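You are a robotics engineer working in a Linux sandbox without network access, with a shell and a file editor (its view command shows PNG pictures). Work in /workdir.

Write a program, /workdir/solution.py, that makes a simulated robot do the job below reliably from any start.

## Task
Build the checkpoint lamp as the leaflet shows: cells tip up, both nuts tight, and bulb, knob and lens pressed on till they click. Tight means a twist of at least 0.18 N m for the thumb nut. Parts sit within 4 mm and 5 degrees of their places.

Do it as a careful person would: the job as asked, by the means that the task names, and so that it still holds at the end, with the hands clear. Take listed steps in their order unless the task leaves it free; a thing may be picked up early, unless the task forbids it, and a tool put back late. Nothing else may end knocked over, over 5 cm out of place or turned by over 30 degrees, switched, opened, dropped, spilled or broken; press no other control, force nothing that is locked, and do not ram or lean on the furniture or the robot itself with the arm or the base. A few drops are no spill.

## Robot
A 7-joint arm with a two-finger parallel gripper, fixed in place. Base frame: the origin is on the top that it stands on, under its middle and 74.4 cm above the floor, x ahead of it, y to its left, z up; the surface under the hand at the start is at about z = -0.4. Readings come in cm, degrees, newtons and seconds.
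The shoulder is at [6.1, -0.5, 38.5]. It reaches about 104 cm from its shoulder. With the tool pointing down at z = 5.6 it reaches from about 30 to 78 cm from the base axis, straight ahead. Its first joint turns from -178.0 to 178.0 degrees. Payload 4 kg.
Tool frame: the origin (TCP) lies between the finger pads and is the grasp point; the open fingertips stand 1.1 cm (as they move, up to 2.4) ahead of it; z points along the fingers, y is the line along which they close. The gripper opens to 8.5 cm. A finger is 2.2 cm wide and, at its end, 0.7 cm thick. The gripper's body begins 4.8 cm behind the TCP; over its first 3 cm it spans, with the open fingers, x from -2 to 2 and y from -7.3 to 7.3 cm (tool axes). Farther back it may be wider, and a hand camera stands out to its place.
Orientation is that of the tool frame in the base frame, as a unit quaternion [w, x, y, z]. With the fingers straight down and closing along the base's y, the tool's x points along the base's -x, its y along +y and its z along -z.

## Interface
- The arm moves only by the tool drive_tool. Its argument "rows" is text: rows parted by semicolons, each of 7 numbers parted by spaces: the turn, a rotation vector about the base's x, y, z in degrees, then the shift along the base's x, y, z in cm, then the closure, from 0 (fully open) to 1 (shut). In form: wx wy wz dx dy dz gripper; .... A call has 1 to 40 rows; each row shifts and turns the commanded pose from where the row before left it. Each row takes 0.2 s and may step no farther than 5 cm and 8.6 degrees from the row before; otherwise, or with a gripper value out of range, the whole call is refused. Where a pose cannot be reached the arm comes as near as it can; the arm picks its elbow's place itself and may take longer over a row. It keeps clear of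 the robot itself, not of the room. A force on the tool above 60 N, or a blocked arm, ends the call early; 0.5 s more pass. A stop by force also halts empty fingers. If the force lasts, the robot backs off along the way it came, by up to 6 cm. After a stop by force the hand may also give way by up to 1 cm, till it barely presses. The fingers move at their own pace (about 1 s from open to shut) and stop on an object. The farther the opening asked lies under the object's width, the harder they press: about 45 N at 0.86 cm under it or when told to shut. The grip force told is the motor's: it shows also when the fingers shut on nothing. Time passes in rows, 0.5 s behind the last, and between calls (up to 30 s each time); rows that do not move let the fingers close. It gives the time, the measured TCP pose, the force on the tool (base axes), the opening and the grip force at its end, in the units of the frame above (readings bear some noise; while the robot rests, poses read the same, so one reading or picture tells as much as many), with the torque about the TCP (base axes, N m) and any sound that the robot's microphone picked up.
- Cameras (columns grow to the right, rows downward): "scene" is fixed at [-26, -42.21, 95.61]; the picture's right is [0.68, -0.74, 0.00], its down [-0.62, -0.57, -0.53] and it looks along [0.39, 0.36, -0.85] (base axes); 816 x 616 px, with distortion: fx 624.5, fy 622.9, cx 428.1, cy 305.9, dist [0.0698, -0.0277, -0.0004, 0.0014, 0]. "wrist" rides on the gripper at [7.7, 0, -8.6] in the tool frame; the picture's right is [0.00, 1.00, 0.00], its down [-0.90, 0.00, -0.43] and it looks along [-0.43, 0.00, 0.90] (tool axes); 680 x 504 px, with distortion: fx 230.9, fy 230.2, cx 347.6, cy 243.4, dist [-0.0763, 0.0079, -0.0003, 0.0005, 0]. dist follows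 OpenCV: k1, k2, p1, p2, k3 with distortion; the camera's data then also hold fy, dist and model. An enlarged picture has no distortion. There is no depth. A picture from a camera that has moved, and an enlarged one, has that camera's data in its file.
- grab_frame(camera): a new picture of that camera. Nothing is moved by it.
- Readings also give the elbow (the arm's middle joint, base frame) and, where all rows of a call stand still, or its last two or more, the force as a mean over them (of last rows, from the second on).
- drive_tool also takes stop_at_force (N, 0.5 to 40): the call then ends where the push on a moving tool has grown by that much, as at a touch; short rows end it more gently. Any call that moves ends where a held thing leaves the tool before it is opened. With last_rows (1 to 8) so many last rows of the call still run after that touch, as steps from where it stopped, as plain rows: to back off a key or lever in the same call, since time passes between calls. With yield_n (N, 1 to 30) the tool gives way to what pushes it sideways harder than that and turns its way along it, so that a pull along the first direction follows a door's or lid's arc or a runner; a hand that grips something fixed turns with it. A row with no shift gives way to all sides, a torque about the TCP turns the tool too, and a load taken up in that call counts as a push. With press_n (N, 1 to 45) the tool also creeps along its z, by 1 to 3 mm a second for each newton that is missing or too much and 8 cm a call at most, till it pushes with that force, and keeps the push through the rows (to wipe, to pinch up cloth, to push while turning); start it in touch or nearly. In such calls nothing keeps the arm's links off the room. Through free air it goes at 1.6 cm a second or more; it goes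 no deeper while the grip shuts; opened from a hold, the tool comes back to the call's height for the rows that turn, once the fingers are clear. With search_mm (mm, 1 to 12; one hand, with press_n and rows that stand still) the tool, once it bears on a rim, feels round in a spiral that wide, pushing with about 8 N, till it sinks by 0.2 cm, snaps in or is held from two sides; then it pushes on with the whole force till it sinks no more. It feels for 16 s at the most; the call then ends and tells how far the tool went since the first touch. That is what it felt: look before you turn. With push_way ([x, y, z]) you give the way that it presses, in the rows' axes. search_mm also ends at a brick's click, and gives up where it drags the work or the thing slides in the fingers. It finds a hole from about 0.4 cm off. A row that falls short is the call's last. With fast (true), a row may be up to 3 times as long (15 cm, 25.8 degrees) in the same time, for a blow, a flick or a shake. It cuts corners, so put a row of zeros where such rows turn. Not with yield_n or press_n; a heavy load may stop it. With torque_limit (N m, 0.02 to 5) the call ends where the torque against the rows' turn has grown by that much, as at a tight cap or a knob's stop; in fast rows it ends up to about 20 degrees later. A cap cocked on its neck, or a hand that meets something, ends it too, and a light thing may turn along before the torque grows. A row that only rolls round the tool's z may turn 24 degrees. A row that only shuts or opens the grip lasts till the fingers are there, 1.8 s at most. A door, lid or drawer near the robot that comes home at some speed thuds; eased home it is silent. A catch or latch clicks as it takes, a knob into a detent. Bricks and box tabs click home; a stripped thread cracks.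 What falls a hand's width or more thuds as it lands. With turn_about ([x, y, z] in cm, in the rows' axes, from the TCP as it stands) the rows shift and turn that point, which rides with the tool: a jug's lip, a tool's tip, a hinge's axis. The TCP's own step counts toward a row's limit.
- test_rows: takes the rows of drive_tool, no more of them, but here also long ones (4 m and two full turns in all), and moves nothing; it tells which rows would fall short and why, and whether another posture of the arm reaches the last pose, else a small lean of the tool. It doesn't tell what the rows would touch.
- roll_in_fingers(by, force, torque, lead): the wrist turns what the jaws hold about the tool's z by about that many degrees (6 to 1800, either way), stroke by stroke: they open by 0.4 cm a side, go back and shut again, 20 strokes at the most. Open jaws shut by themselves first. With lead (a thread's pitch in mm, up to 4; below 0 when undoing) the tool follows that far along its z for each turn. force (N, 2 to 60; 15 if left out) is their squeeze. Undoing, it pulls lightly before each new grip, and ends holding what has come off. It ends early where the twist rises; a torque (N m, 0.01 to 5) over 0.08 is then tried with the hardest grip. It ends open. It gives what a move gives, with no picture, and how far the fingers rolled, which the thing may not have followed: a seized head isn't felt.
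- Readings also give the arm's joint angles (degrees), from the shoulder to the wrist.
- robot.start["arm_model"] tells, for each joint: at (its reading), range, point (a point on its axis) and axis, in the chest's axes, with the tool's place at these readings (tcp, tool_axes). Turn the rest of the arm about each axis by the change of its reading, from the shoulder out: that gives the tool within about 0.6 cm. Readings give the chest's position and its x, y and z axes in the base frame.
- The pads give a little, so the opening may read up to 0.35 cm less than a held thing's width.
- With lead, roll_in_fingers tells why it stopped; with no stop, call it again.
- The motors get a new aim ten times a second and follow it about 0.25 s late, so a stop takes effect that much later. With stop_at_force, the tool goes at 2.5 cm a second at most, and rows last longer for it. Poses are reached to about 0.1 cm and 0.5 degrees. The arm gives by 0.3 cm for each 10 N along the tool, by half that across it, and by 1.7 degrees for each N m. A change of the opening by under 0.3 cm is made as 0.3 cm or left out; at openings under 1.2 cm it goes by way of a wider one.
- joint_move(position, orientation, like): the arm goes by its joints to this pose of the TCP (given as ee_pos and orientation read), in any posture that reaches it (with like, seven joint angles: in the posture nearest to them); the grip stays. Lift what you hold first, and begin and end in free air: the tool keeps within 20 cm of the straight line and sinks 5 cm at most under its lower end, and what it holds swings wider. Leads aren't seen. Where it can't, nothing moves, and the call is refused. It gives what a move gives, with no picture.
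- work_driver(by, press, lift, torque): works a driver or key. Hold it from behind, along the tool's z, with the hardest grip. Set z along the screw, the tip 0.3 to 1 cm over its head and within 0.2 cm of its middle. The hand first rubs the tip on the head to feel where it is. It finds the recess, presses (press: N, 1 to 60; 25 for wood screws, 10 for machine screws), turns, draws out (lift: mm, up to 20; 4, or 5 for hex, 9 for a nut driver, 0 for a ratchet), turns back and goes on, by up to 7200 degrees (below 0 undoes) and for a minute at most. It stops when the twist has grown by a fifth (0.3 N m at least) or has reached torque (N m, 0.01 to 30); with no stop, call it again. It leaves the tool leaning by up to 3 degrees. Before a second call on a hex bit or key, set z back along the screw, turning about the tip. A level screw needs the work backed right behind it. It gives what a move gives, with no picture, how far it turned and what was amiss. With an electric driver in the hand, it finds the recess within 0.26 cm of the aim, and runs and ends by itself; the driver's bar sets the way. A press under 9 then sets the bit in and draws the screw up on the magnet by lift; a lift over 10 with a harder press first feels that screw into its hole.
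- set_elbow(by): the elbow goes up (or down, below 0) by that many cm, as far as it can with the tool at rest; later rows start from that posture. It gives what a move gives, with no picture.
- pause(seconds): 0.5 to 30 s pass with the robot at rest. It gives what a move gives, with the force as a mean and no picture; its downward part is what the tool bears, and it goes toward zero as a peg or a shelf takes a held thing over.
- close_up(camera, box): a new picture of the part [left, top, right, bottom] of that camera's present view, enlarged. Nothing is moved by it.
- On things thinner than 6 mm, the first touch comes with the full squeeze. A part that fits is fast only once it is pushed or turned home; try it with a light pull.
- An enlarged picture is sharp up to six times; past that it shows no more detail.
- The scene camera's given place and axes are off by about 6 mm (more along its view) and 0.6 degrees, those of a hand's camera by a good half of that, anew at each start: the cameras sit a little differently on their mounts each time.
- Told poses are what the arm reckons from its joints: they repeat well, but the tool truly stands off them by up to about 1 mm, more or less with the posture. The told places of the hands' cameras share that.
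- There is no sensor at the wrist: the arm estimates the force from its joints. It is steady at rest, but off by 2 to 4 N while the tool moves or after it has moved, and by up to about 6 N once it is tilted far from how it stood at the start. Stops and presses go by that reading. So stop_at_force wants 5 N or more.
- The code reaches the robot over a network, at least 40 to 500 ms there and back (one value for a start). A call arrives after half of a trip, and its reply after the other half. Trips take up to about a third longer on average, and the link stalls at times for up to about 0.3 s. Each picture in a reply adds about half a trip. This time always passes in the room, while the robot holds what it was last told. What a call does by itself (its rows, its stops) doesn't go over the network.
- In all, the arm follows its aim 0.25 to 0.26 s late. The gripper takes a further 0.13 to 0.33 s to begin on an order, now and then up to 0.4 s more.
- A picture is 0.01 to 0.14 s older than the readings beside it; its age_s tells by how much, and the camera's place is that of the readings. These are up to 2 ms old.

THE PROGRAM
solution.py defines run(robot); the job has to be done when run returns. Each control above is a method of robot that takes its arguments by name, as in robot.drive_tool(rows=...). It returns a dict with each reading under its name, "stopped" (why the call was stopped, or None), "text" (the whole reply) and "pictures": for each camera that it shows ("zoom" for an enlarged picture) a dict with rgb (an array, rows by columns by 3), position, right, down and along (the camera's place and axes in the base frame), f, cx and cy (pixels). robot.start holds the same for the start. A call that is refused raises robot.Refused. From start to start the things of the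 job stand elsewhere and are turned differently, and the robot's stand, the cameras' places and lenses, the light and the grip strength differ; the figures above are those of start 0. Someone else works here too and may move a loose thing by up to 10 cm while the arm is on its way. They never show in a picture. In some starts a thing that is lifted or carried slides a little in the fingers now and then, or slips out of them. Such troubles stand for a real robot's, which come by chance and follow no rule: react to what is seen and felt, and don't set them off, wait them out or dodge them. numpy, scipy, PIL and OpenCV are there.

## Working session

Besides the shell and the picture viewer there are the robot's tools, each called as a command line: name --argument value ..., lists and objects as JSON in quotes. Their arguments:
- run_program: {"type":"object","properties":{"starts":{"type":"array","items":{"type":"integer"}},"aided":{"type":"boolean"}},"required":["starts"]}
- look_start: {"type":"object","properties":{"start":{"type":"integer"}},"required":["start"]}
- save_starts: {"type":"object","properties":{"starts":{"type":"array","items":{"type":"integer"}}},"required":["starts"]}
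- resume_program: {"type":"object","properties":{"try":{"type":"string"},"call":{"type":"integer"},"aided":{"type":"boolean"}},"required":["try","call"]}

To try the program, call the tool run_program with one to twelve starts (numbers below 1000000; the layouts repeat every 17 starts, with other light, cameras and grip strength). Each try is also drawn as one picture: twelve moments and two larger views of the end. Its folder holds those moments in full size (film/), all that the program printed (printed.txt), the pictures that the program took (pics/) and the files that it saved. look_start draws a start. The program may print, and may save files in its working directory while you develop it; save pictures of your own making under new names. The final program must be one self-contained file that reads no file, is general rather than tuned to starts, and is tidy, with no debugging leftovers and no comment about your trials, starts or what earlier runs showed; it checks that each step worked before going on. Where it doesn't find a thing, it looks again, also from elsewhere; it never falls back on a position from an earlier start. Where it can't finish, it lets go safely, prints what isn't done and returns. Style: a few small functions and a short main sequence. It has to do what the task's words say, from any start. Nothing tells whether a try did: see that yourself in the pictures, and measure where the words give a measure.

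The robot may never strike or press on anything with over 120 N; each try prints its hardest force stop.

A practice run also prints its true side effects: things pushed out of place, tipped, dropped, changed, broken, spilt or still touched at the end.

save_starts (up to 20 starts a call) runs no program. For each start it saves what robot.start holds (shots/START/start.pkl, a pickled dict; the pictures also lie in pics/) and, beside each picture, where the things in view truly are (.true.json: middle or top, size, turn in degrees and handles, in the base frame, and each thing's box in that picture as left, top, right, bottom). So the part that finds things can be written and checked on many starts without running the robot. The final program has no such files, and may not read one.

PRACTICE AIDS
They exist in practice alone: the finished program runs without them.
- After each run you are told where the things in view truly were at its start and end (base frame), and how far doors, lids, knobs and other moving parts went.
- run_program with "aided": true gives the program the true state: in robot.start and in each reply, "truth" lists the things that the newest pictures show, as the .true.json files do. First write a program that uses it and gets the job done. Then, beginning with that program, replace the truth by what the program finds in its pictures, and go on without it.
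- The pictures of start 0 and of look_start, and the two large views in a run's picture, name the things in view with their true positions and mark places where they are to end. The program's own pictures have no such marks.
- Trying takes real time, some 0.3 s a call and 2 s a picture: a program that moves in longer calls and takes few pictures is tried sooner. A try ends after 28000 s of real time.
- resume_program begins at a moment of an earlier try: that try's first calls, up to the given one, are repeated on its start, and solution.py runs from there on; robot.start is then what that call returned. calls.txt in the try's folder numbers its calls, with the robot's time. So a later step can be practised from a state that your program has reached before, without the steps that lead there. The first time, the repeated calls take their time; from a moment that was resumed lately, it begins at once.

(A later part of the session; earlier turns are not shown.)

```bash
cd /workdir; ls; wc src/*.py; ls runs | tail -30
```

```text
__pycache__
build.sh
data
dev
m.png
m2.png
m3.png
mont.py
old
pics
runs
shots
solution.py
src
start0
  469  2520 20597 src/a.py
 1008  5559 46203 src/b.py
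   19   158  1077 src/drops.py
   92   724  6236 src/hooks.py
   23   186  1546 src/lay.py
 1611  9147 75659 total
022_start229
022_start232
022_start235
023_start208
024_start239
024_start241
024_start242
024_start244
024_start246
024_start247
024_start248
024_start249
024_start251
024_start252
024_start253
024_start255
025_start249
026_start242
027_start256
027_start257
027_start258
027_start260
027_start261
027_start262
027_start263
027_start265
027_start267
027_start268
027_start269
027_start271
```

```bash
cd /workdir; cat src/a.py
```

```text
"""Builds the checkpoint lamp: cells, cover, thumb nuts, reflector ring, bulb, knob and lens.

Parts are found by matching drawings of them to the wrist camera's pictures and measured by
their edges. Lengths are in cm and angles in degrees; a pose is a 4 x 4 matrix in the base frame.
"""
from collections import namedtuple
from contextlib import suppress
from dataclasses import dataclass, replace
from itertools import product

import cv2
import numpy as np
from scipy import ndimage, optimize
from scipy.spatial.transform import Rotation


class Failed(Exception):
    """A step could not be done."""


# ---------------------------------------------------------------- poses

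inverse, length = np.linalg.inv, np.linalg.norm


def shift(x=0, y=0, z=0):
    pose = np.eye(4)
    pose[:3, 3] = x, y, z
    return pose


def turn(x=0, y=0, z=0):
    pose = np.eye(4)
    pose[:3, :3] = cv2.Rodrigues(np.radians([x, y, z]))[0]
    return pose


def moved(pose, points):
    return points @ np.swapaxes(pose[..., :3, :3], -1, -2) + pose[..., None, :3, 3]


def difference(start, end):
    """The turn and the shift, in base axes, that lead from one pose to another."""
    rotation = Rotation.from_matrix(end[:3, :3] @ start[:3, :3].T)
    return np.r_[rotation.as_rotvec(degrees=True), end[:3, 3] - start[:3, 3]]


def apart(points, point):
    """The level distance."""
    return length((points - point)[..., :2], axis=-1)


# ---------------------------------------------------------------- the kit

# Colours as they differ from the table's: log brightness, log red/green, log green/blue.
YELLOW, OCHRE, ORANGE, RED = (.05, .12, .7), (-.7, .15, .45), (-.25, .5, .55), (-.3, .55, -.1)
WHITE, GREY, BLACK, HOLE = (.35, -.09, -.22), (.15, -.05, -.13), (-.7, -.05, -.15), (-1.3, -.1, -.25)
BLUE, LEMON, MAROON, BROWN = (-.45, -.08, -.3), (.35, 0, .2), (-1.4, .55, -.1), (-.9, .6, .55)

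Piece = namedtuple('Piece', 'colour points')


def lathe(colour, *profile, at=(0, 0)):
    """A convex turned piece, from pairs of radius and height."""
    circle = np.exp(2j * np.pi * np.arange(48) / 48)
    rims = [np.c_[at[0] + r * circle.real, at[1] + r * circle.imag, [h] * 48] for r, h in profile]
    return Piece(colour, np.vstack(rims))


def slab(colour, x, y, *heights):
    return Piece(colour, np.array(list(product((-x, x), (-y, y), heights))))


@dataclass
class Hold:
    """Where the fingers pinch a part, how far their tips reach past that point, and how the hand may be turned."""
    height: float
    width: float
    depth: float
    shoulder: float = -np.inf
    offset: float = 0
    cant: float = 0
    spins: tuple = tuple(range(0, 360, 10))
    tilts: tuple = tuple(range(-180, 180, 5))


@dataclass(eq=False)
class Kind:
    """A part at its nominal size, upright, with the origin in the middle of its foot.

    It goes into its seat by its entry, falls the last of that by its drop, and can rest tipped by these angles.
    """
    name: str
    pieces: list
    hold: Hold = None
    entry: float = 0
    drop: float = 0
    rests: tuple = (0, 90, 180)


BASE_DECK, COVER_DECK = 4.9, 3.33
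BORES = list(product((-2.8, 2.8), (-2.7, 2.7)))
STUDS = [(-8, 0), (8, 0)]
PIN = (5.5, -4.25)

BASE = Kind('base', [slab(BLACK, 12, 7.5, .3, .8), slab(OCHRE, 10.5, 6, 1.2, BASE_DECK),
                     slab(YELLOW, 10.5, 6, BASE_DECK),
                     *[lathe(OCHRE, (1.72, BASE_DECK), at=at) for at in BORES],
                     *[lathe(GREY, (.32, 8.23), (.32, 9.6), (.2, 10), at=at) for at in STUDS]],
            Hold(4.2, 5.15, .8, spins=(46, 134, 226, 314)))
COVER = Kind('cover', [slab(OCHRE, 10.5, 6, 0, 3.33), slab(YELLOW, 10.5, 6, 3.33),
                       *[lathe(HOLE, (.43, 3.33), at=at) for at in STUDS],
                       lathe(BLACK, (3.91, 3.33), (3.91, 3.96)), lathe(OCHRE, (3.45, 3.96)),
                       lathe(GREY, (.26, 4.43), at=PIN), lathe(BLACK, (1.49, 3.33), (1.49, 5.76)),
                       lathe(HOLE, (.62, 5.76))],
             Hold(4.7, 2.98, 1.05, shoulder=COVER_DECK), entry=5.1)
CELL = Kind('cell', [lathe(BLUE, (1.67, 0), (1.67, 4.1)), lathe(GREY, (1.67, 4.1), (1.67, 5.6)),
                     lathe(WHITE, (1.6, 5.7))],
            Hold(4.8, 3.3, 1.2), entry=3.1)
NUT = Kind('thumb nut', [lathe(BLACK, (.8, 0), (.8, .55)), lathe(BLACK, (1.33, .55), (1.33, 1.5), (1.23, 1.6)),
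                         lathe(HOLE, (.33, 1.6)), lathe(HOLE, (.33, 0))],
           Hold(1.05, 2.66, .7), entry=1.77, rests=(0, 46, 90, 180))
RING = Kind('reflector ring', [lathe(GREY, (2.8, .9), (1.9, 1.8)), lathe(WHITE, (1.9, 1.8)),
                               lathe(BLACK, (1.58, 1.8))],
            Hold(.55, 5.6, .4), entry=2.43, drop=.7)
BULB = Kind('bulb', [lathe(GREY, (.57, 0), (.57, 1.2)), lathe(WHITE, (1.1, 1.2), (1.1, 2.25)),
                     *[lathe(LEMON, (1.11, h), (1.11, h + .55)) for h in (2.25, 3.2, 4.15)],
                     *[lathe(WHITE, (1.11, h), (1.11, h + .4)) for h in (2.8, 3.75)],
                     lathe(WHITE, (1.1, 4.7), (1.1, 5.12), (.82, 5.4))],
            Hold(3.9, 2.2, .8), entry=1.2)
KNOB = Kind('knob', [lathe(RED, (.84, 0), (.8, 1.55), (.65, 1.7)), lathe(MAROON, (.32, 0))],
            Hold(1.1, 1.65, .6), entry=1.1)
LENS = Kind('lens', [lathe(ORANGE, (4.35, 0), (4.27, 7.44), (3.75, 8.08)), lathe(BLACK, (1.38, 8.08), (1.38, 10)),
                     lathe(BROWN, (4.05, 0))],
            Hold(9.1, 2.8, .8, shoulder=8.08), entry=.63, rests=(0, 90, 141))
STUD = Kind('stud', [lathe(GREY, (.32, 0), (.32, 1.37), (.2, 1.77))])
SLABS = (BASE, COVER)


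@dataclass(eq=False)
class Part:
    kind: Kind
    pose: np.ndarray
    scale: float
    score: float = 0

    def pieces(self):
        return [Piece(colour, moved(self.pose, points * self.scale)) for colour, points in self.kind.pieces]

    def points(self):
        return np.vstack([piece.points for piece in self.pieces()])

    def middle(self):
        points = self.points()
        return (points.min(0) + points.max(0)) / 2

    def tipped(self):
        """0 for a part that stands, 90 for one on its side and 180 for one on its head."""
        return round(np.degrees(np.arccos(np.clip(self.pose[2, 2], -1, 1))))

    def is_lying(self):
        return 0 < self.tipped() < 180

    def is_oblong(self):
        return self.kind in SLABS or self.is_lying()

    def at(self, x, y, z):
        return self.pose @ shift(*np.multiply((x, y, z), self.scale))

    def held_by(self, hold):
        return replace(self, kind=replace(self.kind, hold=hold))

    def grip_width(self):
        return self.kind.hold.width * self.scale

    def grip_point(self):
        return self.at(0, self.kind.hold.offset, self.kind.hold.height)


def resting(kind, scale, level, tipped, yaw):
    """The part resting at a level, tipped and turned by these angles, with its middle over the origin."""
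    part = Part(kind, turn(z=yaw) @ turn(y=tipped), scale)
    lowest = part.points()[:, 2].min() if tipped else 0
    return replace(part, pose=shift(*-part.middle()[:2], level - lowest) @ part.pose)


def resting_ways(kind, scale, level, tipped):
    """The resting part in all the turns that look different."""
    yaws = range(0, 360, 15) if 0 < tipped < 180 else range(0, 180, 10) if kind in SLABS else [0]
    return [resting(kind, scale, level, tipped, yaw) for yaw in yaws]


# ---------------------------------------------------------------- pictures

COLOUR_WEIGHTS = np.array([1, 3, 1.7], np.float32)
TO_COLOUR = np.array([[1 / 3, 1, 0], [1 / 3, -1, 1], [1 / 3, 0, -1]], np.float32) * COLOUR_WEIGHTS


class View:
    """An enlarged wrist picture. All views share one mount: the camera's pose against its told one."""

    def __init__(self, picture, mount):
        axes = np.array([picture['right'], picture['down'], picture['along']]).T
        self.told = shift(*picture['position']) @ turn(*Rotation.from_matrix(axes).as_rotvec(degrees=True))
        self.mount, self.f, self.centre = mount, picture['f'], (picture['cx'], picture['cy'])
        self.image = cv2.GaussianBlur(np.log(np.float32(picture['rgb']) + 12) @ TO_COLOUR, (0, 0), 1)
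        self.clear = np.pad(np.ones(np.subtract(self.image.shape[:2], 4), np.uint8), 2)

    def camera(self):
        return self.told @ self.mount

    def eye(self):
        return self.camera()[:3, 3]

    def project(self, points):
        local = moved(inverse(self.camera()), points)
        return local[:, :2] / np.maximum(local[:, 2:], 1) * self.f + self.centre

    def hide(self, points):
        fill(self.clear, self.project(points), 0)


def fill(canvas, pixels, value):
    hull = cv2.convexHull(np.float32(pixels))
    cv2.fillConvexPoly(canvas, np.int32(np.round(hull * 16)), float(value), shift=4)


def draw(parts, eye, project, shape):
    """For each pixel the number of the piece that is seen there, or -1. The parts stand on one axis."""
    clouds = [piece.points for part in parts for piece in part.pieces()]
    levels = [(points - eye) @ parts[0].pose[:3, 2] for points in clouds]
    canvas = np.full(shape, -1, np.int16)
    for k in np.argsort([k / 100 - max(level.min(), -level.max()) for k, level in enumerate(levels)]):
        fill(canvas, project(clouds[k]), k)
    return canvas


def sample(image, pixels):
    mode = cv2.INTER_CUBIC if image.ndim == 3 else cv2.INTER_NEAREST
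    return cv2.remap(image, np.float32(pixels), None, mode)


def steepness(image):
    return length(cv2.morphologyEx(image, cv2.MORPH_GRADIENT, np.ones((3, 3))), axis=2)


def with_edges(image):
    return np.dstack([image, .8 * cv2.blur(np.tanh(2 * steepness(image)), (3, 3))])


def likeness(image, pieces, drawing, window):
    """For each place of a drawing in an image, how well the two agree within the window; 1 at best."""
    def correlate(picture, kernel):
        return cv2.matchTemplate(picture, kernel, cv2.TM_CCORR)

    colours = with_edges(np.float32([piece.colour for piece in pieces] + [(0, 0, 0)])[drawing] * COLOUR_WEIGHTS)
    colours = (colours - colours[window].mean(0)) * window[..., None]
    window = np.float32(window)
    spread = correlate((image ** 2).sum(2), window)
    spread -= sum(correlate(channel, window) ** 2 for channel in cv2.split(image)) / window.sum()
    expected = (colours ** 2).sum() + 1e-6
    return correlate(image, colours) / np.sqrt(expected * (np.abs(spread) + expected / 10))


def surround(drawing):
    """The drawn pixels and a margin round them."""
    drawn = drawing >= 0
    return cv2.distanceTransform(np.uint8(~drawn), cv2.DIST_L2, 3) < .25 * np.sqrt(drawn.sum())


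def resemblance(view, part, others=(), slack=0):
    """How like the part a view looks, and by how many pixels the part has to shift, within the slack, for that."""
    pieces = [piece for thing in (part, *others) for piece in thing.pieces()]
    pixels = view.project(part.points())
    step = np.ptp(pixels, axis=0).max() / 40
    corner = (pixels.min(0) + pixels.max(0)) / 2 - 30 * step
    drawing = draw([part, *others], view.eye(), lambda points: (view.project(points) - corner) / step, (61, 61))
    window = surround(drawing) & (sample(view.clear, corner + step * np.mgrid[:61, :61].T) > 0)
    if not window.any():
        return 0, (0, 0)
    image = sample(view.image, corner + step * np.mgrid[-slack:61 + slack, -slack:61 + slack].T)
    _, best, _, where = cv2.minMaxLoc(likeness(with_edges(image), pieces, drawing, window))
    return best, step * np.subtract(where, slack)


class Chart:
    """A square grid over the table."""

    def __init__(self, centre, radius, step):
        self.corner, self.step = np.subtract(centre[:2], radius), step
        self.shape = (int(2 * radius / step) + 1,) * 2

    def project(self, points):
        return (points[..., :2] - self.corner) / self.step

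    def places(self):
        return self.corner + self.step * np.indices(self.shape).T

    def mosaic(self, views, level):
        """The views laid onto one level, and how well each place is seen."""
        total, weights = np.zeros((*self.shape, 3), np.float32), np.full(self.shape, 1e-9, np.float32)
        points = np.c_[self.places().reshape(-1, 2), np.full(weights.size, level)]
        for view in views:
            weight = sight(view, points.reshape(*self.shape, 3))
            total += weight[..., None] * sample(view.image, view.project(points).reshape(*self.shape, 2))
            weights += weight
        return total / weights[..., None], weights


def sight(view, points):
    """How well a view shows a grid of points: best from near, from above and away from its borders."""
    rays = view.eye() - points
    distance = length(rays, axis=2)
    border = cv2.distanceTransform(view.clear, cv2.DIST_L2, 3)
    border = sample(border, view.project(points.reshape(-1, 3)).reshape(*distance.shape, 2))
    return np.float32(np.minimum(border / 30, 1) ** 2 * (rays[..., 2] / distance) ** 4 * (50 / distance) ** 2)


# ---------------------------------------------------------------- measuring by edges

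Edges = namedtuple('Edges', 'view points normals pixels weights')
X, Y, Z, ROLL, PITCH, YAW, SIZE = range(7)
MOUNT = list(range(7, 13))
LEEWAY = np.array([2, 2, 2, 20, 20, 20, .05, .4, .4, .4, .4, .4, .4])


def outline(view, points):
    """Evenly spaced points on the contour of a convex piece, and their outward normals in the picture."""
    pixels = view.project(points)
    hull = cv2.convexHull(np.float32(pixels), returnPoints=False)[:, 0]
    hull = np.r_[hull, hull[0]]
    sides = np.diff(pixels[hull], axis=0)
    way = np.r_[0, np.cumsum(length(sides, axis=1) + 1e-9)]
    count = int(np.clip(way[-1] / 5, 12, 120))
    marks = (np.arange(count) + .5) * way[-1] / count
    side = np.searchsorted(way, marks) - 1
    normals = sides[side][:, ::-1] * (1, -1) / np.diff(way)[side, None]
    return np.array([np.interp(marks, way, column) for column in points[hull].T]).T, normals


def find_edges(view, part, others, reach):
    """The picture's edges that lie within reach of the part's visible contours."""
    contours = [outline(view, piece.points) for piece in part.pieces()]
    owner = np.concatenate([[k] * len(contour[0]) for k, contour in enumerate(contours)])
    points, normals = map(np.vstack, zip(*contours))
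    per_cm = view.f / length(view.eye() - part.middle())
    span = max(2.5, reach * per_cm)
    offsets = np.arange(-span - 2, span + 2.1, .5)
    pixels = view.project(points)
    lines = pixels[:, None] + normals[:, None] * offsets[:, None]
    on_top = sample(draw([part, *others], view.eye(), view.project, view.clear.shape), (pixels - 1.5 * normals)[None])[0]
    visible = (on_top == owner) & sample(view.clear, lines).all(1)
    profiles = sample(view.image, lines)
    contrast = length(profiles[:, 2:] - profiles[:, :-2], axis=2)
    peak = np.argmax((contrast * np.exp(-.7 * (offsets[1:-1] / span) ** 2))[:, 2:-2], axis=1) + 2
    before, top, after = (contrast[np.arange(len(peak)), peak + k] for k in (-2, 0, 2))
    offset = offsets[peak + 1] + np.clip((after - before) / np.maximum(4 * top - 2 * (before + after), 1e-6), -1, 1)
    found = pixels + normals * offset[:, None]
    own = moved(inverse(part.pose), points) / part.scale
    return Edges(view, own[visible], normals[visible] / span, found[visible], np.clip(top[visible] / .05, 0, 1) ** 2)


def misses(edges, part):
    """How far each edge lies from its contour, as a share of the reach."""
    return np.concatenate([((e.view.project(moved(part.pose, e.points * part.scale)) - e.pixels) * e.normals).sum(1)
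                           for e in edges])


def fit(views, part, free, others=(), reaches=(.5, .3, .15, .1)):
    """The part adjusted in the free ways till it meets the edges; its score is the share that it meets."""
    mount, middle = views[0].mount.copy(), shift(*part.middle())

    def adjusted(values):
        change = np.zeros(len(LEEWAY))
        change[free] = values * LEEWAY[free]
        views[0].mount[:] = mount @ shift(*change[7:10]) @ turn(*change[10:])
        pose = shift(*change[:3]) @ middle @ turn(*change[3:6]) @ inverse(middle) @ part.pose
        return Part(part.kind, pose, part.scale + change[SIZE])

    values, unit = np.zeros(len(free)), np.eye(len(free))
    for reach in reaches:
        edges = [find_edges(view, adjusted(values), others, reach) for view in views]
        strength = np.concatenate([e.weights for e in edges])
        miss = misses(edges, adjusted(values))
        slopes = np.array([misses(edges, adjusted(values + 1e-4 * step)) - miss for step in unit]) / 1e-4
        step = np.zeros(len(free))
        for spread in (1, .5, .25, .25, .25):
            weighted = slopes * strength / (spread ** 2 + (miss + step @ slopes) ** 2)
            step = -np.linalg.solve(weighted @ slopes.T + unit, weighted @ miss + values)
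        values += step
    result = adjusted(values)
    met = strength * np.exp(-(misses(edges, result) / .5) ** 2)
    return replace(result, score=met.sum() / (len(met) + 3))


# ---------------------------------------------------------------- finding

def seeds(views, shapes, centre, radius):
    """Rough poses at which a mosaic of the views looks like one of these shapes seen from above."""
    size = length(np.ptp(shapes[0].points()[:, :2], axis=0))
    chart = Chart(centre, radius + size, np.clip(size / 40, .2, .5))
    stencil = Chart((0, 0), round(.7 * size / chart.step) * chart.step, chart.step)
    heights = [piece.points[:, 2].mean() for piece in shapes[0].pieces()]
    drawing = draw(shapes[:1], (0, 0, 100), stencil.project, stencil.shape)
    image, seen = chart.mosaic(views, np.median(np.take(heights, drawing[drawing >= 0])))
    image, scores = with_edges(image), []
    for shape in shapes:
        drawing = draw([shape], (0, 0, 100), stencil.project, stencil.shape)
        scores.append(likeness(image, shape.pieces(), drawing, surround(drawing)))
    best, which = np.max(scores, axis=0), np.argmax(scores, axis=0)
    peaks = np.argwhere((best == ndimage.maximum_filter(best, stencil.shape[0] // 2)) & (best > .2))
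    found = []
    for row, column in sorted(peaks, key=lambda peak: -best[tuple(peak)])[:25]:
        shape = shapes[which[row, column]]
        place = chart.corner - stencil.corner + chart.step * np.array([column, row])
        found.append(replace(shape, pose=shift(*place) @ shape.pose, score=best[row, column]))
    return found


def best_views(views, part):
    """The views that show the part best, from up to three sides."""
    quality = np.array([sight(view, part.middle()[None, None]).item() for view in views])
    best = []
    for k in np.argsort(-quality):
        if quality[k] >= .1 * quality.max() and all(length(views[k].eye() - view.eye()) > 5 for view in best):
            best.append(views[k])
    return best[:3]


def snap(view, part):
    """The part shifted level to where the view looks most like it."""
    score, pixels = resemblance(view, part, slack=14)
    ends = view.project(part.middle() + np.eye(3) * (1, 1, 0))
    return replace(part, pose=shift(*pixels @ np.linalg.pinv(ends[:2] - ends[2])) @ part.pose, score=score)


def measure(views, part, others=()):
    """The part fitted to the best views, scored by its edges and its colours."""
    views = best_views(views, part)
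    part = fit(views, part, [X, Y] + [YAW] * part.is_oblong(), others)
    return replace(part, score=part.score * np.mean([resemblance(view, part, others)[0] for view in views]))


def swivelled(part, angle):
    return replace(part, pose=shift(*part.middle()) @ turn(z=angle) @ shift(*-part.middle()) @ part.pose)


def likely_ways(views, seed):
    """The ways in which the part at a seed may be turned."""
    if not seed.is_lying():
        return [swivelled(seed, angle) for angle in (0, 6, -6, 180, 186, 174)] if seed.is_oblong() else [seed]
    view = best_views(views, seed)[0]
    ways = [snap(view, swivelled(seed, angle)) for angle in range(0, 360, 15)]
    return [seed, swivelled(seed, 180), best_of(ways), ways[ways.index(best_of(ways)) - 12]]


def way_up(views, part):
    """The part in the resting pose that fits these close views best."""
    level = min(part.pose[2, 3], part.points()[:, 2].min())
    found = []
    for tipped in part.kind.rests:
        for way in resting_ways(part.kind, part.scale, level, tipped):
            way = snap(views[0], replace(way, pose=shift(*part.middle()[:2]) @ way.pose))
            found.append(measure(views, fit(views, way, [X, Y, Z] + [YAW] * way.is_oblong())))
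    return best_of(found)


def best_of(parts):
    return max(filter(None, parts), key=lambda part: part.score, default=None)
```

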